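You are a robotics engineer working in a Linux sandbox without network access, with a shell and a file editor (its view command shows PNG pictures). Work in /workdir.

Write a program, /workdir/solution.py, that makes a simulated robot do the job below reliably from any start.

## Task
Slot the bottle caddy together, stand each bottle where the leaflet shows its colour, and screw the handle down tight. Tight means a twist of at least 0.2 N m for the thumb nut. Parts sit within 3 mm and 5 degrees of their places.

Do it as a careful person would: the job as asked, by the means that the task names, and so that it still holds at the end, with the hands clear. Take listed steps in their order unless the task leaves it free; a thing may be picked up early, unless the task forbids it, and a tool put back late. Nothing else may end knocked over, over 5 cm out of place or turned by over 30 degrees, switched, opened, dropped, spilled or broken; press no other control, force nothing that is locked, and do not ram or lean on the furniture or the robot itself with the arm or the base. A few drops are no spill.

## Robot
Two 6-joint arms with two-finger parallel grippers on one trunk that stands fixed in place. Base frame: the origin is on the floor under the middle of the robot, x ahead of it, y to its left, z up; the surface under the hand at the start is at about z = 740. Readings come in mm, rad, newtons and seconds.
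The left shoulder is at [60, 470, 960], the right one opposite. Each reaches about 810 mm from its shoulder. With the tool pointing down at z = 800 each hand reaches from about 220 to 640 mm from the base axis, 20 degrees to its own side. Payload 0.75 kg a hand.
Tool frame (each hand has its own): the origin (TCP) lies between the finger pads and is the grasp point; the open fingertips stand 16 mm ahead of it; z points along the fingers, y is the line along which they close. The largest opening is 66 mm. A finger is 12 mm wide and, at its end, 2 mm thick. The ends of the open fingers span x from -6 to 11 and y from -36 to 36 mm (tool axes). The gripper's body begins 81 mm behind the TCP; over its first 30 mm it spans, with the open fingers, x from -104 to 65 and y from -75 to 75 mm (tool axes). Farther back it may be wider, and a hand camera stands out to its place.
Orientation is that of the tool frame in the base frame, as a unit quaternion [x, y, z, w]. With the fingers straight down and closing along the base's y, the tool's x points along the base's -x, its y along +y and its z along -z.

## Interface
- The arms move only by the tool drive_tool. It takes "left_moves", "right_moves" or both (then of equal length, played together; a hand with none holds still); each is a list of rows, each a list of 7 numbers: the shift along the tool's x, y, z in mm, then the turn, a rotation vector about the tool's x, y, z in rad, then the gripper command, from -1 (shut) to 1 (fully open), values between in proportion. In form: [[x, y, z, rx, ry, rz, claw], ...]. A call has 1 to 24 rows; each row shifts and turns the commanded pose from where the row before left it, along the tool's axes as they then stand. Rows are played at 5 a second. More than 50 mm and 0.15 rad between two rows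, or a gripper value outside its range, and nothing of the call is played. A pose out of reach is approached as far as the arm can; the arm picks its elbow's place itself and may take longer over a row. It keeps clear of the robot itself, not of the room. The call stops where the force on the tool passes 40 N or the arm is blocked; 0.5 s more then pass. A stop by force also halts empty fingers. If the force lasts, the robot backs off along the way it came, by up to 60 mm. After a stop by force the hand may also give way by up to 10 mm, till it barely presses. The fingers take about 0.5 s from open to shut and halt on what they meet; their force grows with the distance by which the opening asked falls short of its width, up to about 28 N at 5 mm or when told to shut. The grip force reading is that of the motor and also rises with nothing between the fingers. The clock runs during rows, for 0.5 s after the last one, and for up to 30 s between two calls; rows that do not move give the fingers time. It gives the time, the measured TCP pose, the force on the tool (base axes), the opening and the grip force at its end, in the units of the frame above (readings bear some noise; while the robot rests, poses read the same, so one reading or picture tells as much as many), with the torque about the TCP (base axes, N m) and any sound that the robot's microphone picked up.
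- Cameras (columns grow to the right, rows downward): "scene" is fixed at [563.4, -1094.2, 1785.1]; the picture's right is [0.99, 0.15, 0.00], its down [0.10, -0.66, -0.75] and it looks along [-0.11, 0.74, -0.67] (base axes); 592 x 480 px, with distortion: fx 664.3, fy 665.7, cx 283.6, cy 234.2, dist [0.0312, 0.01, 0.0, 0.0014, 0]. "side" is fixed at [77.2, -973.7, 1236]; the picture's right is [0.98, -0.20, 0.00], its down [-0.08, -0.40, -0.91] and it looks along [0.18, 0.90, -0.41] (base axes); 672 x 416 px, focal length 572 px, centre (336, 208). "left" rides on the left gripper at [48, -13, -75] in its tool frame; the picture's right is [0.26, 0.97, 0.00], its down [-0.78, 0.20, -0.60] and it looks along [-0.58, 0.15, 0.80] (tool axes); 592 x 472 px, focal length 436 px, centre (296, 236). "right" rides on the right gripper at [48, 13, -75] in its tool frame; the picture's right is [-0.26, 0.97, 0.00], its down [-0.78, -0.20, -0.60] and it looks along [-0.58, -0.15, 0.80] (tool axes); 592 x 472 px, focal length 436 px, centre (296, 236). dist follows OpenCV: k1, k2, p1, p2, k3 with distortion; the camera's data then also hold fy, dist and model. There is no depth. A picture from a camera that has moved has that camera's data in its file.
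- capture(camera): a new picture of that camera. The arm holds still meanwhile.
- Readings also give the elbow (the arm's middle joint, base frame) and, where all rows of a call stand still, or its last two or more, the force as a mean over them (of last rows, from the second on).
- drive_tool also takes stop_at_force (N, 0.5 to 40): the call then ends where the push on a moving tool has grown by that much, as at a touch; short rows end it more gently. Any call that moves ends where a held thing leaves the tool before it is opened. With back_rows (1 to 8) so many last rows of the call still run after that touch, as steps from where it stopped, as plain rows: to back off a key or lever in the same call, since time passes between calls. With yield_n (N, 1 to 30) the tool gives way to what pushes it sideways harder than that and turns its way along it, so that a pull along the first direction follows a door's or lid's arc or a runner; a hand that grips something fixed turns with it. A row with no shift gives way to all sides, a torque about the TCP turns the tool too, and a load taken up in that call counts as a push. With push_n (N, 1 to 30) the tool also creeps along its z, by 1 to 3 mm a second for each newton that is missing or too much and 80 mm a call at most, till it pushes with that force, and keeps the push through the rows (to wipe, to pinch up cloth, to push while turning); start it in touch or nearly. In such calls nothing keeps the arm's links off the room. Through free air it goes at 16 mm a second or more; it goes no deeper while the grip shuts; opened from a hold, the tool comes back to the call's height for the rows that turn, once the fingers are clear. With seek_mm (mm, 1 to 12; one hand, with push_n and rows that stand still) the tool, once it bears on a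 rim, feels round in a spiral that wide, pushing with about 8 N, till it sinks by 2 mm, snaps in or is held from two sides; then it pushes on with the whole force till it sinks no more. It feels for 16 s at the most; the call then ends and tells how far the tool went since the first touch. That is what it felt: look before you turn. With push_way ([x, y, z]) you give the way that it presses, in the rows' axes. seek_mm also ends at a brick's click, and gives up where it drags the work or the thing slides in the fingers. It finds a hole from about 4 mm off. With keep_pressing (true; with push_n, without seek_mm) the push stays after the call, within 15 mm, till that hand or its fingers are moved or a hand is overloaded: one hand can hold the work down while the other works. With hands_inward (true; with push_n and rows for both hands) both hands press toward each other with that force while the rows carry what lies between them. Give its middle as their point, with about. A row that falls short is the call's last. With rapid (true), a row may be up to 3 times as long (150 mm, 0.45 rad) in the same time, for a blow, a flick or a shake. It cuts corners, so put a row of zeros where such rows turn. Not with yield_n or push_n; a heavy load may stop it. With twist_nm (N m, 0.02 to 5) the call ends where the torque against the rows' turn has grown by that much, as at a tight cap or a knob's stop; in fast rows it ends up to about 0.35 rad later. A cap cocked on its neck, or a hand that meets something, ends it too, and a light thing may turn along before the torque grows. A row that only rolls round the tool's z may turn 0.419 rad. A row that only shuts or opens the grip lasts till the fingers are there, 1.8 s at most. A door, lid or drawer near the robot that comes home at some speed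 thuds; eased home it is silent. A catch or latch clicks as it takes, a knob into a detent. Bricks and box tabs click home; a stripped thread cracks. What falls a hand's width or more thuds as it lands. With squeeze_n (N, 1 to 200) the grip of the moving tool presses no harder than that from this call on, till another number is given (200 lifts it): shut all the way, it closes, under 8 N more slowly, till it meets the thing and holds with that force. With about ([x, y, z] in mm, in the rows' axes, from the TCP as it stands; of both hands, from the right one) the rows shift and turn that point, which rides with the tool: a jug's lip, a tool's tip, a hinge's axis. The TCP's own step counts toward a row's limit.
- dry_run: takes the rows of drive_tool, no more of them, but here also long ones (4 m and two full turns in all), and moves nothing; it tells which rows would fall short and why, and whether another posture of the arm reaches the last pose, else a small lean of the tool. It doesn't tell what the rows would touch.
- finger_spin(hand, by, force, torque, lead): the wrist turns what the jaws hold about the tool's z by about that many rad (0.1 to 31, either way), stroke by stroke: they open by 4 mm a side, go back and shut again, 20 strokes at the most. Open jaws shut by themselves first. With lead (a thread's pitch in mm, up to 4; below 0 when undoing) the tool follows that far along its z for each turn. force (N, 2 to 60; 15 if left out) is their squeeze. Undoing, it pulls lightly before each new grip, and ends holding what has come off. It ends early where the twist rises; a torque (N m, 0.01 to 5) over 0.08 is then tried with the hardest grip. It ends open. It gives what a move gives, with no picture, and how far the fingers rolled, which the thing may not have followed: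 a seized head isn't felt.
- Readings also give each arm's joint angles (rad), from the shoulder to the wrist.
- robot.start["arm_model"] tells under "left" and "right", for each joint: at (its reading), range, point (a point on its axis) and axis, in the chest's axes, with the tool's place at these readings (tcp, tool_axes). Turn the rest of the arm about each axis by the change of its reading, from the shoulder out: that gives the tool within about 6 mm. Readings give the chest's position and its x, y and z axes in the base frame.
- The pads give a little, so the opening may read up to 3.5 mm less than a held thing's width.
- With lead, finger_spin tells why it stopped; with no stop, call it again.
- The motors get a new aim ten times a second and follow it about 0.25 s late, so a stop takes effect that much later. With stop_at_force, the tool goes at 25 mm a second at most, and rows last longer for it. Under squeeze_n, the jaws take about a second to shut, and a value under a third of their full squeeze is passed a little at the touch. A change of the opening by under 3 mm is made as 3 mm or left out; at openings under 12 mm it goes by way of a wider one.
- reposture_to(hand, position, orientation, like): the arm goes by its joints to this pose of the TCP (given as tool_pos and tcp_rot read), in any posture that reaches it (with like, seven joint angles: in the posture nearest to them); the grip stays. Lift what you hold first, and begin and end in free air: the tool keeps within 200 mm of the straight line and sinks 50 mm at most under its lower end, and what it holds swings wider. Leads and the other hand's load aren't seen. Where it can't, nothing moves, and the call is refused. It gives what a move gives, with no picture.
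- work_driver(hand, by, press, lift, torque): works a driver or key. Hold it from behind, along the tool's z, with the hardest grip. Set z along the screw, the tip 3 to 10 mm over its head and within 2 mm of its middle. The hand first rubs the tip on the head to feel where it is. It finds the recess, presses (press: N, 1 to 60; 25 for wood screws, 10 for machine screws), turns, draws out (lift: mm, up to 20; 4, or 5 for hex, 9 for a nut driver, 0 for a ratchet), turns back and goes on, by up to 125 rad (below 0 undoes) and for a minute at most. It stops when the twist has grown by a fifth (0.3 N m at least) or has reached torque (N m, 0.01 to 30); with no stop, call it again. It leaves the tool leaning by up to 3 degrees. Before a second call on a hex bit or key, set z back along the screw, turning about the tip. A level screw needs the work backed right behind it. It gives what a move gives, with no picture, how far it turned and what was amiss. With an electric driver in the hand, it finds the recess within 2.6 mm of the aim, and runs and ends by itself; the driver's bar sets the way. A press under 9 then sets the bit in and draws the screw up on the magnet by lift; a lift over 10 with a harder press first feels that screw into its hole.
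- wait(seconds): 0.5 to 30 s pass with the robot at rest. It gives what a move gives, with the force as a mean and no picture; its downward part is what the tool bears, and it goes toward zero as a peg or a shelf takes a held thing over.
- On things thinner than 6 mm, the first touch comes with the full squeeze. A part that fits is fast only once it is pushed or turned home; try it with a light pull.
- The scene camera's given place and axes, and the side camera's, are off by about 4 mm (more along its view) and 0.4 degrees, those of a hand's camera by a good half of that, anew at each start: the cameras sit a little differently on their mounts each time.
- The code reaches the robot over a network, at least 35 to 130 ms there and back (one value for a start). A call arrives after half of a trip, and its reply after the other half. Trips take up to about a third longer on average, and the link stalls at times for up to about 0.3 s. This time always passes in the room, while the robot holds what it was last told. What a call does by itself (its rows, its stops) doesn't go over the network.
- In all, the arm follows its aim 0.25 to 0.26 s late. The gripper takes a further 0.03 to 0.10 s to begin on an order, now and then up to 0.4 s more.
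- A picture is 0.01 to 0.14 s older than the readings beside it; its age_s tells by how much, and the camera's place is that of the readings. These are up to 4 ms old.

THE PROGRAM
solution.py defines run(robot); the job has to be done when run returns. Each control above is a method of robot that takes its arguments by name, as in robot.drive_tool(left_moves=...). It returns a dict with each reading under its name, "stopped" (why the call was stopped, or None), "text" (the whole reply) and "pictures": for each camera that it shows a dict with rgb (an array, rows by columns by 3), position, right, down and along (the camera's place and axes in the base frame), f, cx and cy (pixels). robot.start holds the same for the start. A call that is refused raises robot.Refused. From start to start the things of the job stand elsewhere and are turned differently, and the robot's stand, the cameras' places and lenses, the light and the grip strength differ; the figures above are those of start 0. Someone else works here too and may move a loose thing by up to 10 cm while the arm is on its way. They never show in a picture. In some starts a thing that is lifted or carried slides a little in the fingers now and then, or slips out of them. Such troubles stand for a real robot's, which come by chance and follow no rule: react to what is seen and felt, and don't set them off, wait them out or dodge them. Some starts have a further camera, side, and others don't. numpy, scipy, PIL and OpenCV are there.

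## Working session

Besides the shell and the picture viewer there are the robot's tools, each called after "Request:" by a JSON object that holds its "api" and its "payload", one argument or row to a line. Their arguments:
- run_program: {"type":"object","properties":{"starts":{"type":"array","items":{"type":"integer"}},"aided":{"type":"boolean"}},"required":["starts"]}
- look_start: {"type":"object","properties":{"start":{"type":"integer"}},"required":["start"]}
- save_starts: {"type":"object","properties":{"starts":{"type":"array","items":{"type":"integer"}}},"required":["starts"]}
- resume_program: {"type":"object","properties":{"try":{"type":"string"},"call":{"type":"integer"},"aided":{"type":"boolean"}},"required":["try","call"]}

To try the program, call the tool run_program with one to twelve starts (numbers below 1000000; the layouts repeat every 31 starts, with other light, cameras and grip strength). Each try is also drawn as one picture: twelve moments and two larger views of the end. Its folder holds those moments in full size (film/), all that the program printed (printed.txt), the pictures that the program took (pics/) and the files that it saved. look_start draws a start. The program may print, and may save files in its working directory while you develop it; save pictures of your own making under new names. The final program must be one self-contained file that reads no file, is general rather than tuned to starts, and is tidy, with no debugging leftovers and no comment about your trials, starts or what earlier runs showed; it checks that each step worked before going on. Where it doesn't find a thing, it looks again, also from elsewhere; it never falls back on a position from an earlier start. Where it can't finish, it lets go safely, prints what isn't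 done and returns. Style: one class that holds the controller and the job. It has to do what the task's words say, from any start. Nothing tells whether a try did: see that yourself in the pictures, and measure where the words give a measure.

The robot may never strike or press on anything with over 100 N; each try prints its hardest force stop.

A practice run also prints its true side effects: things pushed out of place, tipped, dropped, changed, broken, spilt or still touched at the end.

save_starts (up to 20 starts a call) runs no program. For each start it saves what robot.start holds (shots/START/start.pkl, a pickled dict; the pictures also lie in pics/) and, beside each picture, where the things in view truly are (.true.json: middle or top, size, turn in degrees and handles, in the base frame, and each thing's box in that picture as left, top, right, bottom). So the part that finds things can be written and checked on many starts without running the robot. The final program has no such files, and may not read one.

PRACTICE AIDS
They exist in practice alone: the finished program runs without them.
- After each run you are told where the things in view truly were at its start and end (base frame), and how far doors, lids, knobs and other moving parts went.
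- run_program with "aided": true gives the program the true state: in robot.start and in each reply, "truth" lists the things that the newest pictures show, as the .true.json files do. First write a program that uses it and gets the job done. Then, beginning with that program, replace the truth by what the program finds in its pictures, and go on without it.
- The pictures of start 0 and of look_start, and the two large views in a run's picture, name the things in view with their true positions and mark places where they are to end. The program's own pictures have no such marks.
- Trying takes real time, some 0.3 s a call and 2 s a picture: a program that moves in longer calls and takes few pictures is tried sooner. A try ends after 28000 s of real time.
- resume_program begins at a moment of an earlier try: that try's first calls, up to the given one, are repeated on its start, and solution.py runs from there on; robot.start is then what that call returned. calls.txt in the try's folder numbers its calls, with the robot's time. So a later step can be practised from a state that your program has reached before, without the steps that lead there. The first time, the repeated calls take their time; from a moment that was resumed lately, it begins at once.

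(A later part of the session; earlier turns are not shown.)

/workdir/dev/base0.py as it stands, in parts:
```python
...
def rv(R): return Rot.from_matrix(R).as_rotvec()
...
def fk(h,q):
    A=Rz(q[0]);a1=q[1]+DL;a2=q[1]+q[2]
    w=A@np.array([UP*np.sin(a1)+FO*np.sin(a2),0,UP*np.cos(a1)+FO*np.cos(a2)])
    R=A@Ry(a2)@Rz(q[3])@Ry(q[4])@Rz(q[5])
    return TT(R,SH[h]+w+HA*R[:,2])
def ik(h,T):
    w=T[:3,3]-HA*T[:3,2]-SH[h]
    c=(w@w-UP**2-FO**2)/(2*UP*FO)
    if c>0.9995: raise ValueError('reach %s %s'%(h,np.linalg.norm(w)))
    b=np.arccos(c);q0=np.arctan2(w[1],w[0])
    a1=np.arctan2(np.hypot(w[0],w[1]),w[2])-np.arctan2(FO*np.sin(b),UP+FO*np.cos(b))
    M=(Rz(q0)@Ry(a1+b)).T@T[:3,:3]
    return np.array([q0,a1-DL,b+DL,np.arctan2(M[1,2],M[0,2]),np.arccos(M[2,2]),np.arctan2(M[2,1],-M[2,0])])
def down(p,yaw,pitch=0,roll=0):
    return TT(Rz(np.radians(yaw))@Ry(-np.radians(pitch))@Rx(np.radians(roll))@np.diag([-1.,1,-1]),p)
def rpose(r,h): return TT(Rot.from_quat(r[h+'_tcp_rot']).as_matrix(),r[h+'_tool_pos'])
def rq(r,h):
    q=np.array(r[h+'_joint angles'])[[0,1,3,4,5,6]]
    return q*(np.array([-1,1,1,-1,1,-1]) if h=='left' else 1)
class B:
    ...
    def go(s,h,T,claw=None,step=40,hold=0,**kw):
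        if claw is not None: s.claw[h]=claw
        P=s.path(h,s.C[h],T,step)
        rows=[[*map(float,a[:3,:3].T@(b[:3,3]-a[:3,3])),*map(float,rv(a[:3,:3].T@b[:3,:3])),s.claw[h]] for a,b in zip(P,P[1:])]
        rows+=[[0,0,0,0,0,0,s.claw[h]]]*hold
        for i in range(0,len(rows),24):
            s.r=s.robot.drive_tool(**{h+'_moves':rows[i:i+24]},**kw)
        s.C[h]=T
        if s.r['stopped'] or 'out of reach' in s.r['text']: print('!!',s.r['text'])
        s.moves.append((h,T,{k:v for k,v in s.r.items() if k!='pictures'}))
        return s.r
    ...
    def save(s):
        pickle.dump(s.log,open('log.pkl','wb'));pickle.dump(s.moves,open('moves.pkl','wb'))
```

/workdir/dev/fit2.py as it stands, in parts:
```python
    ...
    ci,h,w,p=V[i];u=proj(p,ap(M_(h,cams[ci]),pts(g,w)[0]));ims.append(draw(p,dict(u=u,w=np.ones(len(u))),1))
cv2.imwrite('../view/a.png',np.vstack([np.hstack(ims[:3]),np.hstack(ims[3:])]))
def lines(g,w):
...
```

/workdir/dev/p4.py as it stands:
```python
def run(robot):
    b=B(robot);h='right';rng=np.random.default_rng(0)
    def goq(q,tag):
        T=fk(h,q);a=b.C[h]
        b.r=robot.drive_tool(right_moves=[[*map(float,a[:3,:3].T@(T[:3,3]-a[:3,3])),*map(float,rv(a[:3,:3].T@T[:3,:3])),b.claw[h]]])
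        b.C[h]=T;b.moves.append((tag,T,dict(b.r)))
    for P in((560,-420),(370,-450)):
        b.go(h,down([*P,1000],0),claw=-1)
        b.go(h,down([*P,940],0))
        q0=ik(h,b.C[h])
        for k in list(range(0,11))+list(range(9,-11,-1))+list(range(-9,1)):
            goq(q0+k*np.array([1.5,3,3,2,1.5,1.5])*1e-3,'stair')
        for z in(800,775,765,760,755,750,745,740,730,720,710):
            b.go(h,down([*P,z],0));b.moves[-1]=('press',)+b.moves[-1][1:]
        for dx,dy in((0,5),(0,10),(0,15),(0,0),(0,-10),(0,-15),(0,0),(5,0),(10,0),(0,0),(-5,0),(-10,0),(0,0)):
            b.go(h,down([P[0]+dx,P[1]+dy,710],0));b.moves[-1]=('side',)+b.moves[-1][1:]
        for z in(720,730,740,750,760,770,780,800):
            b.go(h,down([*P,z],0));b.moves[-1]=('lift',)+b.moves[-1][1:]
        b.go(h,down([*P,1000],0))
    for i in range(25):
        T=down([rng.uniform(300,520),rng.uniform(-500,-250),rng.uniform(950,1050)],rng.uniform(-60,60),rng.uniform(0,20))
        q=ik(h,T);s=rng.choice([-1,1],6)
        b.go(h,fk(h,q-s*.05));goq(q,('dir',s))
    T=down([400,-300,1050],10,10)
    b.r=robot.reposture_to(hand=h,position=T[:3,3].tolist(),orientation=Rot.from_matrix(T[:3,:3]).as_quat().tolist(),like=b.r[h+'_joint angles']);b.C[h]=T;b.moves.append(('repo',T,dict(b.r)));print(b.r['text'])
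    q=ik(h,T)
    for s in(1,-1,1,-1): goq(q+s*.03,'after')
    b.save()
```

Request:
{"api": "run_program", "payload": {
  "starts": [0,31,62]
}}

```text
start 0: the program crashed; ended at 126 s after 154 calls; force stops 2, the hardest at 45 N; side effects: none; picture: runs/009_start0/film.png
truly, at the start (base frame, mm): caddy frame middle [486.0, 37.0, 834.0], turned -19.0 degrees; side board middle [370.0, 377.0, 779.0], turned -132.0 degrees; side board middle [398.0, 351.0, 779.0], turned -132.0 degrees; middle board middle [426.0, 326.0, 779.0], turned -132.0 degrees; cross board middle [455.0, 300.0, 779.0], turned -132.0 degrees; cross board middle [483.0, 274.0, 779.0], turned -132.0 degrees; bitter stubby bottle middle [228.0, -113.0, 812.0], turned 144.0 degrees; bitter stubby bottle middle [408.0, -333.0, 812.0], turned 175.0 degrees; cider stubby bottle middle [286.0, -319.0, 812.0], turned 32.0 degrees; cider stubby bottle middle [302.0, -194.0, 812.0], turned 152.0 degrees; ginger stubby bottle middle [467.0, -221.0, 812.0], turned 164.0 degrees; ginger stubby bottle middle [271.0, -481.0, 812.0], turned 110.0 degrees; handle bar middle [570.0, 298.0, 747.0], turned -104.0 degrees; thumb nut middle [411.0, -115.0, 747.0], turned 161.0 degrees; thumb nut middle [259.0, 109.0, 747.0], turned 87.0 degrees; board stand middle [426.0, 326.0, 751.0], turned -132.0 degrees
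truly, at the end (base frame, mm): caddy frame middle [486.0, 37.0, 834.0], turned -19.0 degrees; side board middle [370.0, 377.0, 779.0], turned -132.0 degrees; side board middle [398.0, 351.0, 779.0], turned -132.0 degrees; middle board middle [426.0, 326.0, 779.0], turned -132.0 degrees; cross board middle [455.0, 300.0, 779.0], turned -132.0 degrees; cross board middle [483.0, 274.0, 779.0], turned -132.0 degrees; bitter stubby bottle middle [228.0, -113.0, 812.0], turned 144.0 degrees; bitter stubby bottle middle [408.0, -333.0, 812.0], turned 175.0 degrees; cider stubby bottle middle [286.0, -319.0, 812.0], turned 32.0 degrees; cider stubby bottle middle [302.0, -194.0, 812.0], turned 152.0 degrees; ginger stubby bottle middle [467.0, -221.0, 812.0], turned 164.0 degrees; ginger stubby bottle middle [271.0, -481.0, 812.0], turned 110.0 degrees; handle bar middle [570.0, 298.0, 747.0], turned -104.0 degrees; thumb nut middle [411.0, -115.0, 747.0], turned 161.0 degrees; thumb nut middle [259.0, 109.0, 747.0], turned 87.0 degrees; board stand middle [426.0, 326.0, 751.0], turned -132.0 degrees
1.0, 0.004, 0.003]
right_contact_force: [1.0, 0.1, 1.0]
right_moment: [-0.05, 0.05, 0.0]
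right_width: 0.0
right_grip_force: 0.0
right_joint angles: [0.096, 0.799, 0.0, 1.375, 0.01, 0.96, 0.091]
right_elbow: [316.0, -445.0, 1125.9]
right joints allow a turn about the tool's z of: [2.967, -3.142]
chest position: [0.0, -0.0, 960.0]
chest axes: [[1.0, 0.0001, 0.0], [-0.0001, 1.0, 0.0], [0.0, 0.0, 1.0]]
stops so far: 1, the hardest at 45 N
stopped in row 1 (right hand): the force on the tool passed its limit at 45 N (the readings are from after the stop); the commanded pose is now the measured one
!! t: 51.4
left_tool_pos: [306.0, 178.0, 1099.1]
left_tcp_rot: [0.001, 1.0, 0.006, -0.005]
left_contact_force: [-0.1, -0.2, 0.4]
left_moment: [0.05, 0.0, 0.03]
left_width: 66.1
left_grip_force: 0.0
left_joint angles: [0.871, 0.098, 0.0, 1.319, 0.0, 1.74, 0.867]
left_elbow: [117.0, 402.2, 1253.2]
right_tool_pos: [564.9, -418.1, 755.9]
right_tcp_rot: [-0.003, 1.0, 0.006, 0.002]
right_contact_force: [-0.2, 0.4, 6.3]
right_moment: [-0.03, 0.18, 0.0]
right_width: 0.0
right_grip_force: 0.2
right_joint angles: [0.098, 0.808, 0.0, 1.36, 0.016, 0.969, 0.084]
right_elbow: [316.9, -445.1, 1123.9]
right joints allow a turn about the tool's z of: [2.967, -3.142]
chest position: [-0.2, 0.2, 960.1]
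chest axes: [[1.0, 0.0001, 0.0002], [-0.0001, 1.0, -0.0001], [-0.0002, 0.0001, 1.0]]
stops so far: 2, the hardest at 45 N
stopped in row 1 (right hand): the force on the tool passed its limit at 40 N (the readings are from after the stop); the commanded pose is now the measured one
Traceback (most recent call last):
  File "solution.py", line 91, in run
    b.go(h,fk(h,q-s*.05));goq(q,('dir',s))
                          ~~~^^^^^^^^^^^^^
  File "solution.py", line 73, in goq
    b.r=robot.drive_tool(right_moves=[[*map(float,a[:3,:3].T@(T[:3,3]-a[:3,3])),*map(float,rv(a[:3,:3].T@T[:3,:3])),b.claw[h]]])
        ~~~~~~~~~~~~~~~~^^^^^^^^^^^^^^^^^^^^^^^^^^^^^^^^^^^^^^^^^^^^^^^^^^^^^^^^^^^^^^^^^^^^^^^^^^^^^^^^^^^^^^^^^^^^^^^^^^^^^^^^
Refused: row 1 steps farther than a row can; nothing moved

start 31: the program crashed; ended at 124 s after 154 calls; force stops 2, the hardest at 45 N; side effects: none; picture: runs/009_start31/film.png
truly, at the start (base frame, mm): caddy frame middle [486.0, 36.0, 834.0], turned -19.0 degrees; side board middle [370.0, 377.0, 779.0], turned -132.0 degrees; side board middle [399.0, 351.0, 779.0], turned -132.0 degrees; middle board middle [427.0, 325.0, 779.0], turned -132.0 degrees; cross board middle [455.0, 300.0, 779.0], turned -132.0 degrees; cross board middle [483.0, 274.0, 779.0], turned -132.0 degrees; bitter stubby bottle middle [228.0, -113.0, 812.0], turned 144.0 degrees; bitter stubby bottle middle [408.0, -333.0, 812.0], turned 175.0 degrees; cider stubby bottle middle [286.0, -319.0, 812.0], turned 32.0 degrees; cider stubby bottle middle [302.0, -194.0, 812.0], turned 152.0 degrees; ginger stubby bottle middle [467.0, -221.0, 812.0], turned 164.0 degrees; ginger stubby bottle middle [271.0, -482.0, 812.0], turned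 110.0 degrees; handle bar middle [570.0, 298.0, 747.0], turned -104.0 degrees; thumb nut middle [411.0, -115.0, 747.0], turned 161.0 degrees; thumb nut middle [259.0, 108.0, 747.0], turned 87.0 degrees; board stand middle [427.0, 325.0, 751.0], turned -132.0 degrees
truly, at the end (base frame, mm): caddy frame middle [486.0, 36.0, 834.0], turned -19.0 degrees; side board middle [370.0, 377.0, 779.0], turned -132.0 degrees; side board middle [399.0, 351.0, 779.0], turned -132.0 degrees; middle board middle [427.0, 325.0, 779.0], turned -132.0 degrees; cross board middle [455.0, 300.0, 779.0], turned -132.0 degrees; cross board middle [483.0, 274.0, 779.0], turned -132.0 degrees; bitter stubby bottle middle [228.0, -113.0, 812.0], turned 144.0 degrees; bitter stubby bottle middle [408.0, -333.0, 812.0], turned 175.0 degrees; cider stubby bottle middle [286.0, -319.0, 812.0], turned 32.0 degrees; cider stubby bottle middle [302.0, -194.0, 812.0], turned 152.0 degrees; ginger stubby bottle middle [467.0, -221.0, 812.0], turned 164.0 degrees; ginger stubby bottle middle [271.0, -482.0, 812.0], turned 110.0 degrees; handle bar middle [570.0, 298.0, 747.0], turned -104.0 degrees; thumb nut middle [411.0, -115.0, 747.0], turned 161.0 degrees; thumb nut middle [259.0, 108.0, 747.0], turned 87.0 degrees; board stand middle [427.0, 325.0, 751.0], turned -132.0 degrees
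.007, 0.002]
right_contact_force: [0.9, -0.2, 0.0]
right_moment: [-0.07, 0.11, 0.02]
right_width: 0.0
right_grip_force: 0.1
right_joint angles: [0.094, 0.801, 0.0, 1.372, 0.017, 0.965, 0.089]
right_elbow: [316.0, -445.9, 1126.0]
right joints allow a turn about the tool's z of: [2.967, -3.142]
chest position: [-0.1, 0.0, 960.0]
chest axes: [[1.0, 0.0001, 0.0], [-0.0001, 1.0, 0.0], [0.0, 0.0, 1.0]]
stops so far: 1, the hardest at 45 N
stopped in row 1 (right hand): the force on the tool passed its limit at 45 N (the readings are from after the stop); the commanded pose is now the measured one
!! t: 50.2
left_tool_pos: [338.6, 246.0, 1093.3]
left_tcp_rot: [0.001, 1.0, 0.005, -0.005]
left_contact_force: [-0.1, 0.0, -0.6]
left_moment: [-0.02, 0.0, 0.01]
left_width: 66.0
left_grip_force: 0.1
left_joint angles: [0.677, 0.01, 0.0, 1.449, -0.002, 1.7, 0.675]
left_elbow: [109.0, 430.8, 1258.9]
right_tool_pos: [564.5, -419.0, 755.9]
right_tcp_rot: [0.001, 1.0, 0.008, 0.001]
right_contact_force: [0.7, 0.0, 7.1]
right_moment: [-0.01, 0.22, 0.02]
right_width: 0.0
right_grip_force: 0.0
right_joint angles: [0.094, 0.808, 0.0, 1.358, 0.019, 0.974, 0.084]
right_elbow: [316.9, -446.1, 1124.1]
right joints allow a turn about the tool's z of: [2.967, -3.142]
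chest position: [-0.1, 0.1, 959.8]
chest axes: [[1.0, 0.0001, 0.0002], [-0.0001, 1.0, -0.0001], [-0.0002, 0.0001, 1.0]]
stops so far: 2, the hardest at 45 N
stopped in row 1 (right hand): the force on the tool passed its limit at 40 N (the readings are from after the stop); the commanded pose is now the measured one
Traceback (most recent call last):
  File "solution.py", line 91, in run
    b.go(h,fk(h,q-s*.05));goq(q,('dir',s))
                          ~~~^^^^^^^^^^^^^
  File "solution.py", line 73, in goq
    b.r=robot.drive_tool(right_moves=[[*map(float,a[:3,:3].T@(T[:3,3]-a[:3,3])),*map(float,rv(a[:3,:3].T@T[:3,:3])),b.claw[h]]])
        ~~~~~~~~~~~~~~~~^^^^^^^^^^^^^^^^^^^^^^^^^^^^^^^^^^^^^^^^^^^^^^^^^^^^^^^^^^^^^^^^^^^^^^^^^^^^^^^^^^^^^^^^^^^^^^^^^^^^^^^^
Refused: row 1 steps farther than a row can; nothing moved

start 62: the program crashed; ended at 125 s after 154 calls; force stops 2, the hardest at 43 N; side effects: none; picture: runs/009_start62/film.png
truly, at the start (base frame, mm): caddy frame middle [486.0, 37.0, 834.0], turned -19.0 degrees; side board middle [370.0, 377.0, 779.0], turned -132.0 degrees; side board middle [398.0, 351.0, 779.0], turned -132.0 degrees; middle board middle [426.0, 326.0, 779.0], turned -132.0 degrees; cross board middle [455.0, 300.0, 779.0], turned -132.0 degrees; cross board middle [483.0, 274.0, 779.0], turned -132.0 degrees; bitter stubby bottle middle [228.0, -113.0, 812.0], turned 144.0 degrees; bitter stubby bottle middle [408.0, -333.0, 812.0], turned 175.0 degrees; cider stubby bottle middle [286.0, -319.0, 812.0], turned 32.0 degrees; cider stubby bottle middle [302.0, -194.0, 812.0], turned 152.0 degrees; ginger stubby bottle middle [467.0, -221.0, 812.0], turned 164.0 degrees; ginger stubby bottle middle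 [271.0, -481.0, 812.0], turned 110.0 degrees; handle bar middle [570.0, 298.0, 747.0], turned -104.0 degrees; thumb nut middle [411.0, -115.0, 747.0], turned 161.0 degrees; thumb nut middle [259.0, 109.0, 747.0], turned 87.0 degrees; board stand middle [426.0, 326.0, 751.0], turned -132.0 degrees
truly, at the end (base frame, mm): caddy frame middle [486.0, 37.0, 834.0], turned -19.0 degrees; side board middle [370.0, 377.0, 779.0], turned -132.0 degrees; side board middle [398.0, 351.0, 779.0], turned -132.0 degrees; middle board middle [426.0, 326.0, 779.0], turned -132.0 degrees; cross board middle [455.0, 300.0, 779.0], turned -132.0 degrees; cross board middle [483.0, 274.0, 779.0], turned -132.0 degrees; bitter stubby bottle middle [228.0, -113.0, 812.0], turned 144.0 degrees; bitter stubby bottle middle [408.0, -333.0, 812.0], turned 175.0 degrees; cider stubby bottle middle [286.0, -319.0, 812.0], turned 32.0 degrees; cider stubby bottle middle [302.0, -194.0, 812.0], turned 152.0 degrees; ginger stubby bottle middle [467.0, -221.0, 812.0], turned 164.0 degrees; ginger stubby bottle middle [271.0, -481.0, 812.0], turned 110.0 degrees; handle bar middle [570.0, 298.0, 747.0], turned -104.0 degrees; thumb nut middle [259.0, 109.0, 747.0], turned 87.0 degrees; board stand middle [426.0, 326.0, 751.0], turned -132.0 degrees
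02]
right_contact_force: [1.3, -1.1, 1.3]
right_moment: [0.05, 0.13, -0.01]
right_width: 0.0
right_grip_force: 0.1
right_joint angles: [0.105, 0.803, 0.0, 1.37, 0.01, 0.965, 0.096]
right_elbow: [316.1, -443.1, 1126.0]
right joints allow a turn about the tool's z of: [2.967, -3.142]
chest position: [-0.2, -0.1, 959.8]
chest axes: [[1.0, 0.0001, 0.0], [-0.0001, 1.0, 0.0], [0.0, 0.0, 1.0]]
stops so far: 1, the hardest at 43 N
stopped in row 1 (right hand): the force on the tool passed its limit at 43 N (the readings are from after the stop); the commanded pose is now the measured one
!! t: 50.9
left_tool_pos: [404.0, 264.6, 1046.7]
left_tcp_rot: [0.001, 1.0, 0.005, -0.007]
left_contact_force: [-0.4, 0.4, -0.9]
left_moment: [-0.02, -0.03, -0.02]
left_width: 65.9
left_grip_force: 0.0
left_joint angles: [0.539, 0.152, 0.0, 1.424, -0.002, 1.585, 0.536]
left_elbow: [148.9, 416.9, 1247.8]
right_tool_pos: [563.2, -415.4, 755.6]
right_tcp_rot: [-0.006, 1.0, 0.009, -0.003]
right_contact_force: [-2.4, -0.5, 8.6]
right_moment: [-0.03, 0.2, 0.03]
right_width: 0.0
right_grip_force: 0.1
right_joint angles: [0.101, 0.812, 0.0, 1.353, 0.021, 0.983, 0.077]
right_elbow: [317.0, -444.0, 1122.9]
right joints allow a turn about the tool's z of: [2.967, -3.142]
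chest position: [-0.4, -0.0, 959.9]
chest axes: [[1.0, 0.0001, 0.0003], [-0.0001, 1.0, -0.0001], [-0.0003, 0.0001, 1.0]]
stops so far: 2, the hardest at 43 N
stopped in row 1 (right hand): the force on the tool passed its limit at 40 N (the readings are from after the stop); the commanded pose is now the measured one
Traceback (most recent call last):
  File "solution.py", line 91, in run
    b.go(h,fk(h,q-s*.05));goq(q,('dir',s))
                          ~~~^^^^^^^^^^^^^
  File "solution.py", line 73, in goq
    b.r=robot.drive_tool(right_moves=[[*map(float,a[:3,:3].T@(T[:3,3]-a[:3,3])),*map(float,rv(a[:3,:3].T@T[:3,:3])),b.claw[h]]])
        ~~~~~~~~~~~~~~~~^^^^^^^^^^^^^^^^^^^^^^^^^^^^^^^^^^^^^^^^^^^^^^^^^^^^^^^^^^^^^^^^^^^^^^^^^^^^^^^^^^^^^^^^^^^^^^^^^^^^^^^^
Refused: row 1 steps farther than a row can; nothing moved
```

```bash
cd /workdir/dev; sed -n 45,62p ../runs/009_start0/calls.txt | cut -c1-200; python3 - <<'E'
s=open('p4.py').read()
s=s.replace("def run(robot):\n    b=B(robot);","def run(robot):\n    b=B(robot)\n    try: job(b,robot)\n    finally: b.save()\ndef job(b,robot):\n    ")
s=s.replace("(800,775,765,760,755,750,745,740,730,720,710)","(800,775,768,764,760,757,754,751,748,745,742,739)").replace(",P[1]+dy,710]",",P[1]+dy,742]").replace("(720,730,740,750,760,770,780,800)","(745,748,751,754,757,760,764,768,775,800)")
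s=s.replace("((0,5),(0,10),(0,15),(0,0),(0,-10),(0,-15),(0,0),(5,0),(10,0),(0,0),(-5,0),(-10,0),(0,0))","((0,3),(0,6),(0,10),(0,5),(0,0),(0,-5),(0,-10),(0,-5),(0,0),(3,0),(6,0),(0,0),(-3,0),(-6,0),(0,0))")
s=s.replace("q-s*.05","q-s*.025").replace("q+s*.03","q+s*.015").replace("print(b.r['text'])","")
open('p4.py','w').write(s)
s=open('base0.py').read()
s=s.replace("if s.r['stopped'] or 'out of reach' in s.r['text']: print('!!',s.r['text'])","if s.r['stopped'] or 'out of reach' in s.r['text']: print('!!',s.r['text'].splitlines()[-1]);s.C[h]=rpose(s.r,h)")
open('base0.py','w').write(s)
E
cat base0.py p4.py > ../solution.py
```

```text
45 37.5 s drive_tool
46 38.3 s drive_tool
47 39.1 s drive_tool
48 39.8 s drive_tool
49 40.6 s drive_tool
50 41.4 s drive_tool
51 42.1 s drive_tool
52 43.1 s drive_tool
53 43.9 s drive_tool
54 44.7 s drive_tool
55 45.4 s drive_tool
56 46.2 s drive_tool
57 47.0 s drive_tool
58 47.7 s drive_tool
59 48.7 s drive_tool
60 49.5 s drive_tool
61 50.3 s drive_tool
62 51.4 s drive_tool
```

Request:
{"api": "run_program", "payload": {
  "starts": [0,62]
}}

```text
start 0: the program ran to its end; ended at 200 s after 217 calls; force stops 6, the hardest at 51 N; side effects: none; picture: runs/010_start0/film.png
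truly, at the start (base frame, mm): caddy frame middle [486.0, 37.0, 834.0], turned -19.0 degrees; side board middle [370.0, 377.0, 779.0], turned -132.0 degrees; side board middle [398.0, 351.0, 779.0], turned -132.0 degrees; middle board middle [426.0, 326.0, 779.0], turned -132.0 degrees; cross board middle [455.0, 300.0, 779.0], turned -132.0 degrees; cross board middle [483.0, 274.0, 779.0], turned -132.0 degrees; bitter stubby bottle middle [228.0, -113.0, 812.0], turned 144.0 degrees; bitter stubby bottle middle [408.0, -333.0, 812.0], turned 175.0 degrees; cider stubby bottle middle [286.0, -319.0, 812.0], turned 32.0 degrees; cider stubby bottle middle [302.0, -194.0, 812.0], turned 152.0 degrees; ginger stubby bottle middle [467.0, -221.0, 812.0], turned 164.0 degrees; ginger stubby bottle middle [271.0, -481.0, 812.0], turned 110.0 degrees; handle bar middle [570.0, 298.0, 747.0], turned -104.0 degrees; thumb nut middle [411.0, -115.0, 747.0], turned 161.0 degrees; thumb nut middle [259.0, 109.0, 747.0], turned 87.0 degrees; board stand middle [426.0, 326.0, 751.0], turned -132.0 degrees
truly, at the end (base frame, mm): caddy frame middle [486.0, 37.0, 834.0], turned -19.0 degrees; side board middle [370.0, 377.0, 779.0], turned -132.0 degrees; side board middle [398.0, 351.0, 779.0], turned -132.0 degrees; middle board middle [426.0, 326.0, 779.0], turned -132.0 degrees; cross board middle [455.0, 300.0, 779.0], turned -132.0 degrees; cross board middle [483.0, 274.0, 779.0], turned -132.0 degrees; bitter stubby bottle middle [228.0, -113.0, 812.0], turned 144.0 degrees; bitter stubby bottle middle [408.0, -333.0, 812.0], turned 175.0 degrees; cider stubby bottle middle [286.0, -319.0, 812.0], turned 32.0 degrees; cider stubby bottle middle [302.0, -194.0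, 812.0], turned 152.0 degrees; ginger stubby bottle middle [467.0, -221.0, 812.0], turned 164.0 degrees; ginger stubby bottle middle [271.0, -481.0, 812.0], turned 110.0 degrees; handle bar middle [570.0, 298.0, 747.0], turned -104.0 degrees; thumb nut middle [411.0, -115.0, 747.0], turned 161.0 degrees; thumb nut middle [259.0, 109.0, 747.0], turned 87.0 degrees; board stand middle [426.0, 326.0, 751.0], turned -132.0 degrees
!! stopped in row 1 (right hand): the force on the tool passed its limit at 46 N (the readings are from after the stop); the commanded pose is now the measured one
!! stopped in row 1 (right hand): the force on the tool passed its limit at 49 N (the readings are from after the stop); the commanded pose is now the measured one
!! stopped in row 1 (right hand): the force on the tool passed its limit at 42 N (the readings are from after the stop); the commanded pose is now the measured one
!! stopped in row 1 (right hand): the force on the tool passed its limit at 51 N (the readings are from after the stop); the commanded pose is now the measured one
!! stopped in row 1 (right hand): the force on the tool passed its limit at 50 N (the readings are from after the stop); the commanded pose is now the measured one
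!! stopped in row 1 (right hand): the force on the tool passed its limit at 40 N (the readings are from after the stop); the commanded pose is now the measured one

start 62: the program ran to its end; ended at 202 s after 217 calls; force stops 15, the hardest at 55 N; side effects: none; picture: runs/010_start62/film.png
truly, at the start (base frame, mm): caddy frame middle [486.0, 37.0, 834.0], turned -19.0 degrees; side board middle [370.0, 377.0, 779.0], turned -132.0 degrees; side board middle [398.0, 351.0, 779.0], turned -132.0 degrees; middle board middle [426.0, 326.0, 779.0], turned -132.0 degrees; cross board middle [455.0, 300.0, 779.0], turned -132.0 degrees; cross board middle [483.0, 274.0, 779.0], turned -132.0 degrees; bitter stubby bottle middle [228.0, -113.0, 812.0], turned 144.0 degrees; bitter stubby bottle middle [408.0, -333.0, 812.0], turned 175.0 degrees; cider stubby bottle middle [286.0, -319.0, 812.0], turned 32.0 degrees; cider stubby bottle middle [302.0, -194.0, 812.0], turned 152.0 degrees; ginger stubby bottle middle [467.0, -221.0, 812.0], turned 164.0 degrees; ginger stubby bottle middle [271.0, -481.0, 812.0], turned 110.0 degrees; handle bar middle [570.0, 298.0, 747.0], turned -104.0 degrees; thumb nut middle [411.0, -115.0, 747.0], turned 161.0 degrees; thumb nut middle [259.0, 109.0, 747.0], turned 87.0 degrees; board stand middle [426.0, 326.0, 751.0], turned -132.0 degrees
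truly, at the end (base frame, mm): caddy frame middle [486.0, 37.0, 834.0], turned -19.0 degrees; side board middle [370.0, 377.0, 779.0], turned -132.0 degrees; side board middle [398.0, 351.0, 779.0], turned -132.0 degrees; middle board middle [426.0, 326.0, 779.0], turned -132.0 degrees; cross board middle [455.0, 300.0, 779.0], turned -132.0 degrees; cross board middle [483.0, 274.0, 779.0], turned -132.0 degrees; bitter stubby bottle middle [228.0, -113.0, 812.0], turned 144.0 degrees; bitter stubby bottle middle [408.0, -333.0, 812.0], turned 175.0 degrees; cider stubby bottle middle [286.0, -319.0, 812.0], turned 32.0 degrees; cider stubby bottle middle [302.0, -194.0, 812.0], turned 152.0 degrees; ginger stubby bottle middle [467.0, -221.0, 812.0], turned 164.0 degrees; ginger stubby bottle middle [271.0, -481.0, 812.0], turned 110.0 degrees; handle bar middle [570.0, 298.0, 747.0], turned -104.0 degrees; thumb nut middle [411.0, -115.0, 747.0], turned 161.0 degrees; thumb nut middle [259.0, 109.0, 747.0], turned 87.0 degrees; board stand middle [426.0, 326.0, 751.0], turned -132.0 degrees
!! stopped in row 1 (right hand): the force on the tool passed its limit at 48 N (the readings are from after the stop); the commanded pose is now the measured one
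!! stopped in row 1 (right hand): the force on the tool passed its limit at 50 N (the readings are from after the stop); the commanded pose is now the measured one
!! stopped in row 1 (right hand): the force on the tool passed its limit at 41 N (the readings are from after the stop); the commanded pose is now the measured one
!! stopped in row 1 (right hand): the force on the tool passed its limit at 43 N (the readings are from after the stop); the commanded pose is now the measured one
!! stopped in row 1 (right hand): the force on the tool passed its limit at 55 N (the readings are from after the stop); the commanded pose is now the measured one
!! stopped in row 1 (right hand): the force on the tool passed its limit at 45 N (the readings are from after the stop); the commanded pose is now the measured one
!! stopped in row 1 (right hand): the force on the tool passed its limit at 44 N (the readings are from after the stop); the commanded pose is now the measured one
!! stopped in row 1 (right hand): the force on the tool passed its limit at 48 N (the readings are from after the stop); the commanded pose is now the measured one
!! stopped in row 1 (right hand): the force on the tool passed its limit at 47 N (the readings are from after the stop); the commanded pose is now the measured one
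!! stopped in row 1 (right hand): the force on the tool passed its limit at 46 N (the readings are from after the stop); the commanded pose is now the measured one
!! stopped in row 1 (right hand): the force on the tool passed its limit at 48 N (the readings are from after the stop); the commanded pose is now the measured one
!! stopped in row 1 (right hand): the force on the tool passed its limit at 48 N (the readings are from after the stop); the commanded pose is now the measured one
!! stopped in row 1 (right hand): the force on the tool passed its limit at 49 N (the readings are from after the stop); the commanded pose is now the measured one
!! stopped in row 1 (right hand): the force on the tool passed its limit at 49 N (the readings are from after the stop); the commanded pose is now the measured one
!! stopped in row 1 (right hand): the force on the tool passed its limit at 40 N (the readings are from after the stop); the commanded pose is now the measured one
```

```bash
cd /workdir/dev; python3 - <<'E'
from base0 import *
np.set_printoptions(precision=1,suppress=True,linewidth=190)
h='right'
M=pickle.load(open('../runs/010_start0/moves.pkl','rb'))
def Q(r): return (2*rq(r,h)+ik(h,rpose(r,h)))/3
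q0=Q(M[1][2]);c0=ik(h,M[1][1])
for i,(tag,T,r) in enumerate(M[:66]):
    if tag=='stair':
        if i%2==0: print('cmd',(ik(h,T)-c0)*1e3,'q',(Q(r)-c0)*1e3,'F',np.array(r[h+'_contact_force']),np.array(r[h+'_moment'])*10)
    elif i>2: print(tag,T[:3,3],np.array(r[h+'_tool_pos']),'e',(Q(r)-ik(h,T))*1e3,'F',np.array(r[h+'_contact_force']),np.array(r[h+'_moment'])*10,bool(r['stopped']))
E
```

```text
cmd [ 0.  0.  0. -0.  0.  0.] q [-6.6 -2.7 -4.1 14.   4.6 -5.3] F [ 0.3 -0.1  1.4] [-0.2  1.1  0.3]
cmd [3. 6. 6. 4. 3. 3.] q [-5.6  2.8  7.4 19.1 -0.4 -5.3] F [-1.3  1.   0.6] [-0.2 -0.4  0.2]
cmd [ 6. 12. 12.  8.  6.  6.] q [ 1.3  6.4 14.4 19.4 -1.8 -0.5] F [-0.4  0.1  1.5] [-0.1 -1.  -0.4]
cmd [ 9. 18. 18. 12.  9.  9.] q [ 5.6  9.7 21.  23.9  0.8  3.6] F [-0.1  0.3  2.1] [0.  0.4 0.1]
cmd [12. 24. 24. 16. 12. 12.] q [ 8.5 16.3 29.4 30.6  4.3  5.5] F [ 0.  -1.1  0.2] [-0.5 -0.1 -0.1]
cmd [15. 30. 30. 20. 15. 15.] q [10.5 21.6 31.1 31.   5.9  8. ] F [ 0.  -0.3  0.8] [-0.3 -0.6  0.2]
cmd [12. 24. 24. 16. 12. 12.] q [10.7 25.2 31.1 30.6  9.6  8.3] F [-3.6  0.8  0. ] [ 0.3 -1.   0.1]
cmd [ 9. 18. 18. 12.  9.  9.] q [ 8.4 25.1 28.  25.7 11.1  4.2] F [-2.8 -0.4 -0.8] [ 0.4  0.8 -0.2]
cmd [ 6. 12. 12.  8.  6.  6.] q [ 3.4 25.5 11.5 25.7 11.8 -3.3] F [-2.7 -0.9 -1. ] [ 0.2 -1.1 -0.2]
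cmd [3. 6. 6. 4. 3. 3.] q [-0.7 25.5  9.7 21.5  9.7 -6.6] F [ 0.2  0.1 -0.5] [-0.4  0.6 -0.3]
cmd [ 0.  0.  0. -0.  0.  0.] q [-0.5 25.   7.6 13.9  4.  -1.9] F [-0.1 -0.1 -1.6] [0.4 0.3 0.1]
cmd [-3. -6. -6. -4. -3. -3.] q [-3.4 20.9 -4.5 12.   1.6 -5.3] F [-0.3  0.4 -1.9] [ 0.4 -0.8 -0.2]
cmd [ -6. -12. -12.  -8.  -6.  -6.] q [-10.7  13.1  -5.3  10.1  -2.5 -12.6] F [ 1.8  0.3 -1.7] [ 0.   0.8 -0.2]
cmd [ -9. -18. -18. -12.  -9.  -9.] q [-10.6   7.1 -11.7   3.   -7.2 -12.8] F [ 2.9  0.1 -0.8] [0.2 0.8 0.1]
cmd [-12. -24. -24. -16. -12. -12.] q [-10.7  -1.  -14.1  -0.2 -11.3 -12.6] F [ 3.3  0.4 -0.4] [0.2 0.9 0. ]
cmd [-15. -30. -30. -20. -15. -15.] q [-13.7  -2.6 -24.   -5.1 -11.7 -14.1] F [ 1.  -0.4 -1.6] [-0.3  0.  -0.2]
cmd [-12. -24. -24. -16. -12. -12.] q [-15.6  -4.5 -23.   -5.2 -13.5 -17.3] F [ 2.3 -0.1  0.5] [ 0.  -0.8 -0.1]
cmd [ -9. -18. -18. -12.  -9.  -9.] q [-15.6  -4.4 -18.2   3.1  -9.3 -17.1] F [5.1 0.3 1.1] [-0.2  0.5  0.1]
cmd [ -6. -12. -12.  -8.  -6.  -6.] q [-11.   -4.1 -11.3   3.4  -7.8 -10.5] F [-0.7 -0.1 -0.4] [-0.1 -0.9  0.1]
cmd [-3. -6. -6. -4. -3. -3.] q [-10.6  -4.  -11.5  10.1  -7.2  -9.7] F [ 1.1 -0.4  0.1] [ 0.  -1.2  0.1]
cmd [ 0.  0.  0. -0.  0.  0.] q [-5.8 -2.2 -6.  17.1 -4.  -4.7] F [0.1 0.6 0.9] [-0.4 -0.1 -0.1]
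press [ 560. -420.  800.] [ 561.8 -418.1  802.1] e [ -3.4  -0.5  -6.9  18.6   3.2 -10.3] F [ 1.5 -0.6  0.4] [-0.4  1.1  0.4] False
press [ 560. -420.  775.] [ 561.2 -417.9  777.4] e [ -1.9  -3.2  -2.9  18.8   1.9 -10.5] F [ 1.2 -0.6  1.3] [-0.1  0.7 -0.3] False
press [ 560. -420.  768.] [ 561.3 -418.1  770.2] e [ -2.   -2.3  -4.4  18.9   3.1 -10.8] F [-0.2 -1.4  1.1] [-0.2  0.7  0. ] False
press [ 560. -420.  764.] [ 560.5 -417.7  764.6] e [ -1.8   0.9  -4.6  19.1   4.8 -10.7] F [-2.2  0.1  1. ] [-0.4  0.6  0.3] False
press [ 560. -420.  760.] [ 561.1 -417.7  761.1] e [ -1.8   0.2  -5.   19.1   3.3 -12. ] F [ 0.3 -0.5  0.2] [-0.6  1.2  0.4] False
press [ 560. -420.  757.] [ 560.4 -417.9  757.9] e [ -1.9   0.6  -4.3  19.2   4.8 -12.2] F [-1.7  0.5  0.9] [-0.5  0.8  0.1] False
press [ 560. -420.  754.] [ 561.1 -417.6  756.2] e [ -1.7  -2.3  -4.   19.1   3.5 -12. ] F [-0.6 -0.4  1.7] [-0.6  0.9  0.1] False
press [ 560. -420.  751.] [ 561.2 -417.6  756. ] e [ -1.7  -8.2  -4.   19.1   9.3 -12.7] F [-3.2 -1.1  6.9] [-0.5  1.3  0.3] False
press [ 560. -420.  748.] [ 561.3 -417.7  755.9] e [ -1.8 -14.2  -3.8  19.1  14.4 -12.7] F [-6.7 -2.  12.2] [-0.5  2.7  0.1] False
press [ 560. -420.  745.] [ 561.4 -417.7  755.8] e [ -1.8 -20.3  -3.5  19.1  20.2 -12.7] F [-8.8 -2.  16.6] [-1.1  3.6 -0.1] False
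press [ 560. -420.  742.] [ 561.1 -417.8  755.5] e [ -1.8 -25.7  -1.5  19.   24.3 -12.8] F [-13.3  -2.3  23.2] [-0.6  4.9  0.2] False
press [ 560. -420.  739.] [ 561.2 -417.8  755.5] e [ -1.8 -31.9  -1.   19.   28.7 -13.4] F [-15.   -2.5  25.8] [-0.9  5.3  0.6] False
side [ 560. -417.  742.] [ 561.2 -417.8  755.5] e [ -7.7 -26.4   0.1  19.   22.1 -19.4] F [-14.4  -3.8  26. ] [-0.6  3.9 -0.1] False
side [ 560. -414.  742.] [ 561.1 -417.8  755.5] e [-13.7 -27.5   2.2  19.   21.  -24.6] F [-15.1  -3.3  25.9] [-0.6  4.4  0.6] False
side [ 560. -410.  742.] [ 561.1 -417.8  755.5] e [-21.3 -28.7   4.9  16.2  19.7 -27.8] F [-15.   -4.5  24.5] [-0.7  3.8  0.8] False
side [ 560. -415.  742.] [ 561.1 -417.8  755.5] e [-11.4 -27.1   1.5  16.2  21.4 -17.9] F [-15.8  -4.1  23.9] [-0.5  3.6  0.2] False
side [ 560. -420.  742.] [ 561.2 -417.8  755.5] e [ -1.5 -25.5  -1.8  16.8  23.1  -8. ] F [-15.4  -1.6  26.6] [-0.7  4.2  0. ] False
side [ 560. -425.  742.] [ 561.2 -417.8  755.5] e [  7.9 -24.3  -4.4  21.1  24.4  -5.6] F [-12.8  -0.9  24.5] [-0.7  4.4 -0.6] False
side [ 560. -430.  742.] [ 561.2 -417.8  755.5] e [ 16.4 -23.   -6.9  22.5  25.7  -2.3] F [-13.6   0.5  24.2] [-0.5  4.2 -0.9] False
side [ 560. -425.  742.] [ 561.2 -417.8  755.5] e [  6.5 -24.2  -4.4  22.5  24.4 -12.3] F [-11.4   0.1  23.4] [-0.6  5.1 -0.1] False
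side [ 560. -420.  742.] [ 561.2 -417.8  755.5] e [ -3.4 -25.6  -1.6  22.5  23.  -22.2] F [-12.9  -2.1  23.4] [-0.3  4.2  0.2] False
side [ 563. -420.  742.] [ 561.3 -417.7  755.4] e [ -2.8 -30.1   8.9  22.7  23.  -21. ] F [-18.5  -2.4  24.9] [-0.5  3.5  0.5] False
side [ 566. -420.  742.] [ 561.6 -417.6  755.3] e [ -2.3 -31.8  13.   23.   30.6 -21.2] F [-24.7  -2.9  28.1] [-0.2  3.3  0.6] False
```

```bash
cd /workdir/dev; cat > an1.py <<'E'
from base0 import *
np.set_printoptions(precision=1,suppress=True,linewidth=190)
h='right'
def J(h,q):
    T=fk(h,q);o=[]
    for i in range(6):
        d=np.zeros(6);d[i]=1e-5;U=fk(h,q+d);o.append(np.r_[(U[:3,3]-T[:3,3])/1e3,rv(U[:3,:3]@T[:3,:3].T)]/1e-5)
    return np.array(o).T
def Q(r): return (2*rq(r,h)+ik(h,rpose(r,h)))/3
import cv2
im=np.full((1000,1800,3),255,np.uint8)
for n,s in enumerate((0,62)):
    M=pickle.load(open(f'../runs/010_start{s}/moves.pkl','rb'))
    S=[m for m in M if m[0]=='stair']
    for k in range(2):
        W=S[41*k:41*k+41];c=np.array([ik(h,m[1]) for m in W]);q=np.array([Q(m[2]) for m in W]);t=np.array([J(h,Q(m[2])).T@np.r_[m[2][h+'_contact_force'],m[2][h+'_moment']] for m in W])
        q=(q-c[0])*1e3;c=(c-c[0])*1e3
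        for j in range(6):
            x0,y0=j*300+10,(2*n+k)*250+125;sc=100/np.abs(c[:,j]).max()*.8
            for v,col in((c[:,j]*sc,(0,0,0)),((q[:,j]-q[:,j].mean())*sc,(0,0,255)),(t[:,j]*[60,25,25,200,60,400][j],(255,128,0))):
                cv2.polylines(im,[np.c_[x0+np.arange(41)*7,y0-v].astype(np.int32)],0,col,1,cv2.LINE_AA)
            cv2.putText(im,f'{q[:,j].mean():.0f}',(x0,y0-90),0,.5,(0,0,0))
    D=[(m[0][1],(Q(m[2])-ik(h,m[1]))*1e3) for m in M if m[0][0]=='dir']
    sg=np.array([d[0] for d in D]);e=np.array([d[1] for d in D])
    for j in range(6): print(s,j,'+',e[sg[:,j]>0,j].mean().round(1),e[sg[:,j]>0,j].std().round(1),'-',e[sg[:,j]<0,j].mean().round(1),e[sg[:,j]<0,j].std().round(1))
    for m in M[-5:]: print(m[0],(Q(m[2])-ik(h,m[1]))*1e3)
cv2.imwrite('../view/a.png',im)
E
python3 an1.py
```

```text
0 0 + 1.6 3.9 - 4.7 4.7
0 1 + -7.5 4.0 - 13.9 4.9
0 2 + -0.4 3.3 - 14.3 2.9
0 3 + -9.9 5.1 - -1.3 3.1
0 4 + -7.0 3.2 - 5.3 1.4
0 5 + -0.1 3.9 - 7.7 6.6
repo [-1.9 13.8  0.4  4.8  6.8 -2.2]
after [ 0.7  4.  -1.6 -6.3 -2.2 -0.2]
after [ 4.5 28.5 15.   2.5  7.9  4.5]
after [-3.9  2.9 -1.7  0.3 -1.6 -7.7]
after [ 6.3 20.1 21.3  0.5  5.5  6.4]
62 0 + -2.3 5.4 - 0.4 3.6
62 1 + -11.6 4.2 - 9.5 5.9
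62 2 + 1.0 6.9 - 19.8 6.3
62 3 + -5.0 3.6 - 1.2 4.3
62 4 + -7.5 4.7 - 0.8 3.6
62 5 + -5.4 5.2 - 3.0 5.9
repo [-2.2 10.3 -4.7  4.9  9.4 -3.9]
after [ 2.3  4.2  1.7 -4.2 -5.9  2. ]
after [ 4.7 20.4 28.2  4.8 -1.7  4. ]
after [  1.    2.3  10.5  -1.4 -13.1  -3.3]
after [ 4.7 20.3 24.5  5.6  3.4  6.6]
```

View /workdir/view/a.png

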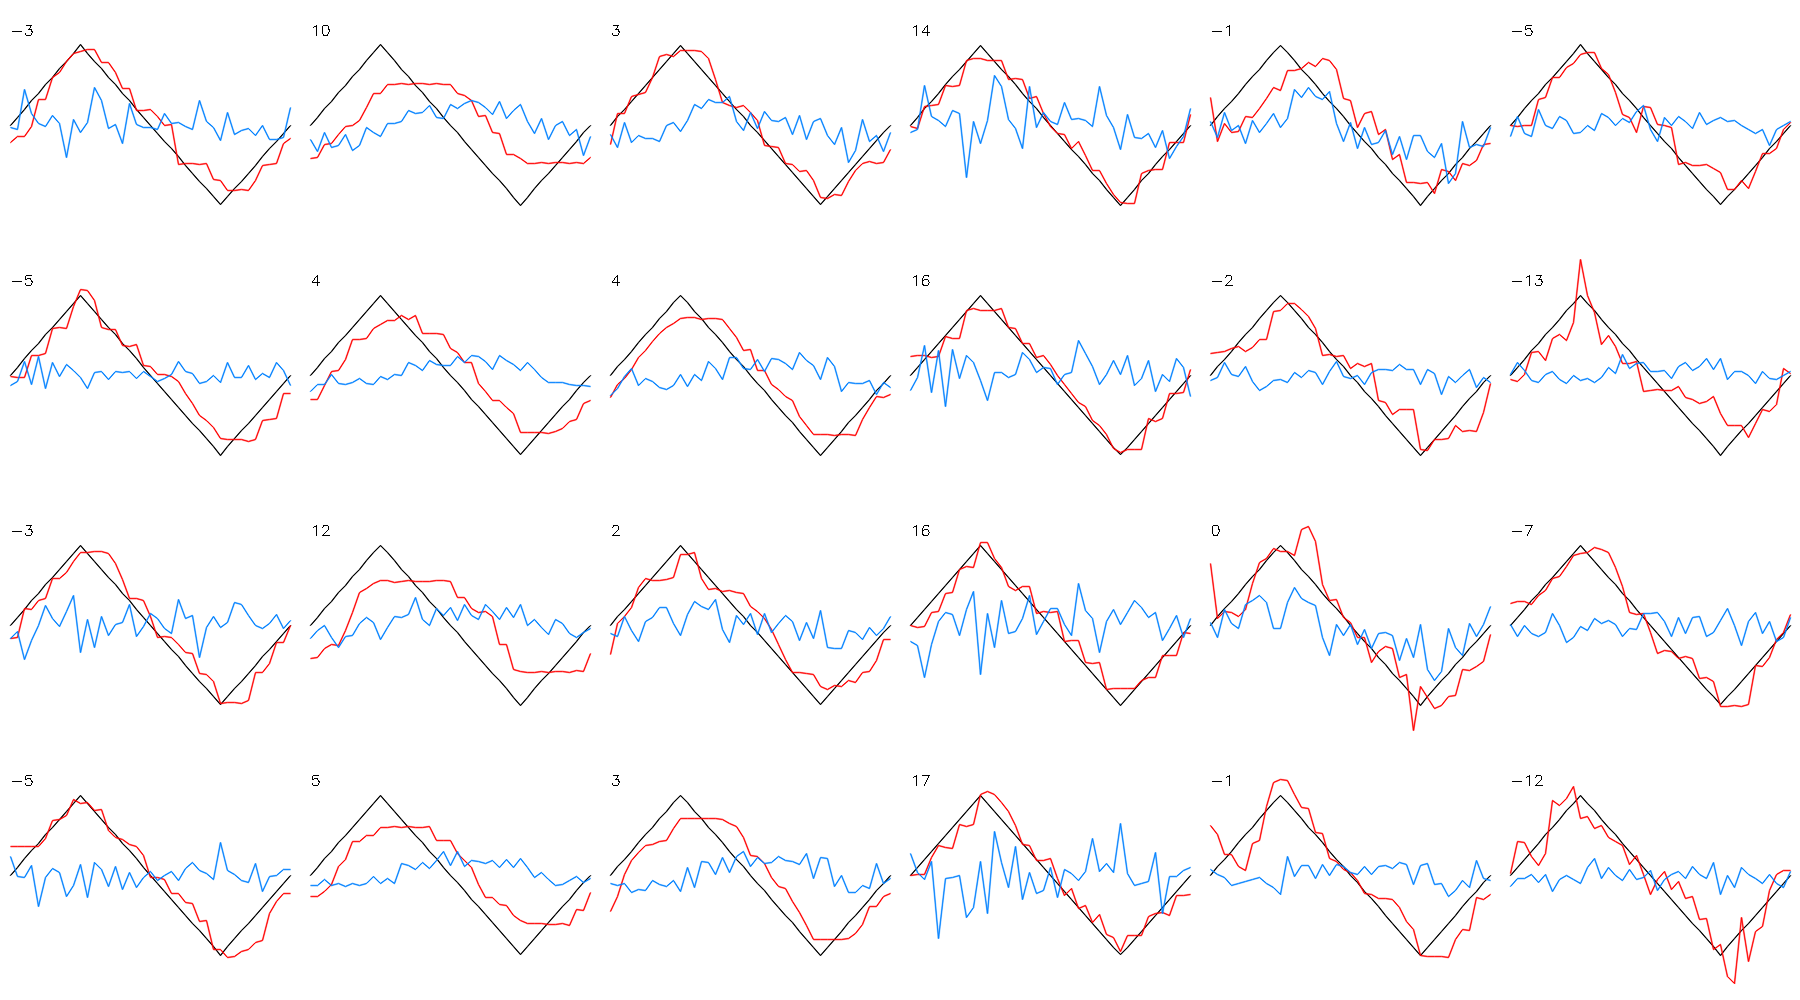

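```bash
cd /workdir/dev; cat > p5.py <<'E'
def run(robot):
    b=B(robot)
    try: job(b,robot)
    finally: b.save()
def job(b,robot):
    h='right';rng=np.random.default_rng(0)
    def goq(qs,tag,**kw):
        rows=[]
        for q in qs:
            T=fk(h,q);a=b.C[h];rows.append([*map(float,a[:3,:3].T@(T[:3,3]-a[:3,3])),*map(float,rv(a[:3,:3].T@T[:3,:3])),b.claw[h]]);b.C[h]=T
        b.r=robot.drive_tool(right_moves=rows,**kw)
        b.moves.append((tag,T,dict(b.r)))
    T=down([400,-80,1000],50,10)
    b.r=robot.reposture_to(hand=h,position=T[:3,3].tolist(),orientation=Rot.from_matrix(T[:3,:3]).as_quat().tolist(),like=b.r[h+'_joint angles']);b.C[h]=T
    q=ik(h,T)
    for i in range(8): goq([q],'zero')
    for i in range(4): goq([q]*10,'zero10')
    for i in range(15): goq([q+1e-5*(i%2)],'tiny')
    for i in range(8): goq([q+1e-5*(k%2) for k in range(10)],'tiny10')
    e=np.eye(6)
    for i in range(25): goq([q+e[0]*i*1e-3],'base')
    for i in range(15): goq([q+e[0]*24e-3+e[5]*i*2e-3],'roll')
    goq([q],'x')
    d=np.array([1,-1,-1,1,-1,1])*.03
    for n in(1,4,12):
        for i in range(10): goq([q+d,q+d,q+d]+[q+d*(1-(k+1)/n) for k in range(n)],'rep%d'%n)
    for i in range(10): goq([q+d,q+d,q+d,q+d/2,q,q,q,q,q],'rephold')
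    for i in range(10): goq([q+d,q+d,q+d,q+d/2,q],'repforce',stop_at_force=30)
E
cat base0.py p5.py > ../solution.py
```

```text
(no output)
```

Request:
{"api": "run_program", "payload": {
  "starts": [0]
}}

```text
start 0: the program ran to its end; ended at 213 s after 127 calls; force stops 0; side effects: none; picture: runs/011_start0/film.png
truly, at the start (base frame, mm): caddy frame middle [486.0, 37.0, 834.0], turned -19.0 degrees; side board middle [370.0, 377.0, 779.0], turned -132.0 degrees; side board middle [398.0, 351.0, 779.0], turned -132.0 degrees; middle board middle [426.0, 326.0, 779.0], turned -132.0 degrees; cross board middle [455.0, 300.0, 779.0], turned -132.0 degrees; cross board middle [483.0, 274.0, 779.0], turned -132.0 degrees; bitter stubby bottle middle [228.0, -113.0, 812.0], turned 144.0 degrees; bitter stubby bottle middle [408.0, -333.0, 812.0], turned 175.0 degrees; cider stubby bottle middle [286.0, -319.0, 812.0], turned 32.0 degrees; cider stubby bottle middle [302.0, -194.0, 812.0], turned 152.0 degrees; ginger stubby bottle middle [467.0, -221.0, 812.0], turned 164.0 degrees; ginger stubby bottle middle [271.0, -481.0, 812.0], turned 110.0 degrees; handle bar middle [570.0, 298.0, 747.0], turned -104.0 degrees; thumb nut middle [411.0, -115.0, 747.0], turned 161.0 degrees; thumb nut middle [259.0, 109.0, 747.0], turned 87.0 degrees; board stand middle [426.0, 326.0, 751.0], turned -132.0 degrees
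truly, at the end (base frame, mm): caddy frame middle [486.0, 37.0, 834.0], turned -19.0 degrees; side board middle [370.0, 377.0, 779.0], turned -132.0 degrees; side board middle [398.0, 351.0, 779.0], turned -132.0 degrees; middle board middle [426.0, 326.0, 779.0], turned -132.0 degrees; cross board middle [455.0, 300.0, 779.0], turned -132.0 degrees; cross board middle [483.0, 274.0, 779.0], turned -132.0 degrees; bitter stubby bottle middle [228.0, -113.0, 812.0], turned 144.0 degrees; bitter stubby bottle middle [408.0, -333.0, 812.0], turned 175.0 degrees; cider stubby bottle middle [286.0, -319.0, 812.0], turned 32.0 degrees; cider stubby bottle middle [302.0, -194.0, 812.0], turned 152.0 degrees; ginger stubby bottle middle [467.0, -221.0, 812.0], turned 164.0 degrees; ginger stubby bottle middle [271.0, -481.0, 812.0], turned 110.0 degrees; handle bar middle [570.0, 298.0, 747.0], turned -104.0 degrees; thumb nut middle [411.0, -115.0, 747.0], turned 161.0 degrees; thumb nut middle [259.0, 109.0, 747.0], turned 87.0 degrees; board stand middle [426.0, 326.0, 751.0], turned -132.0 degrees
```

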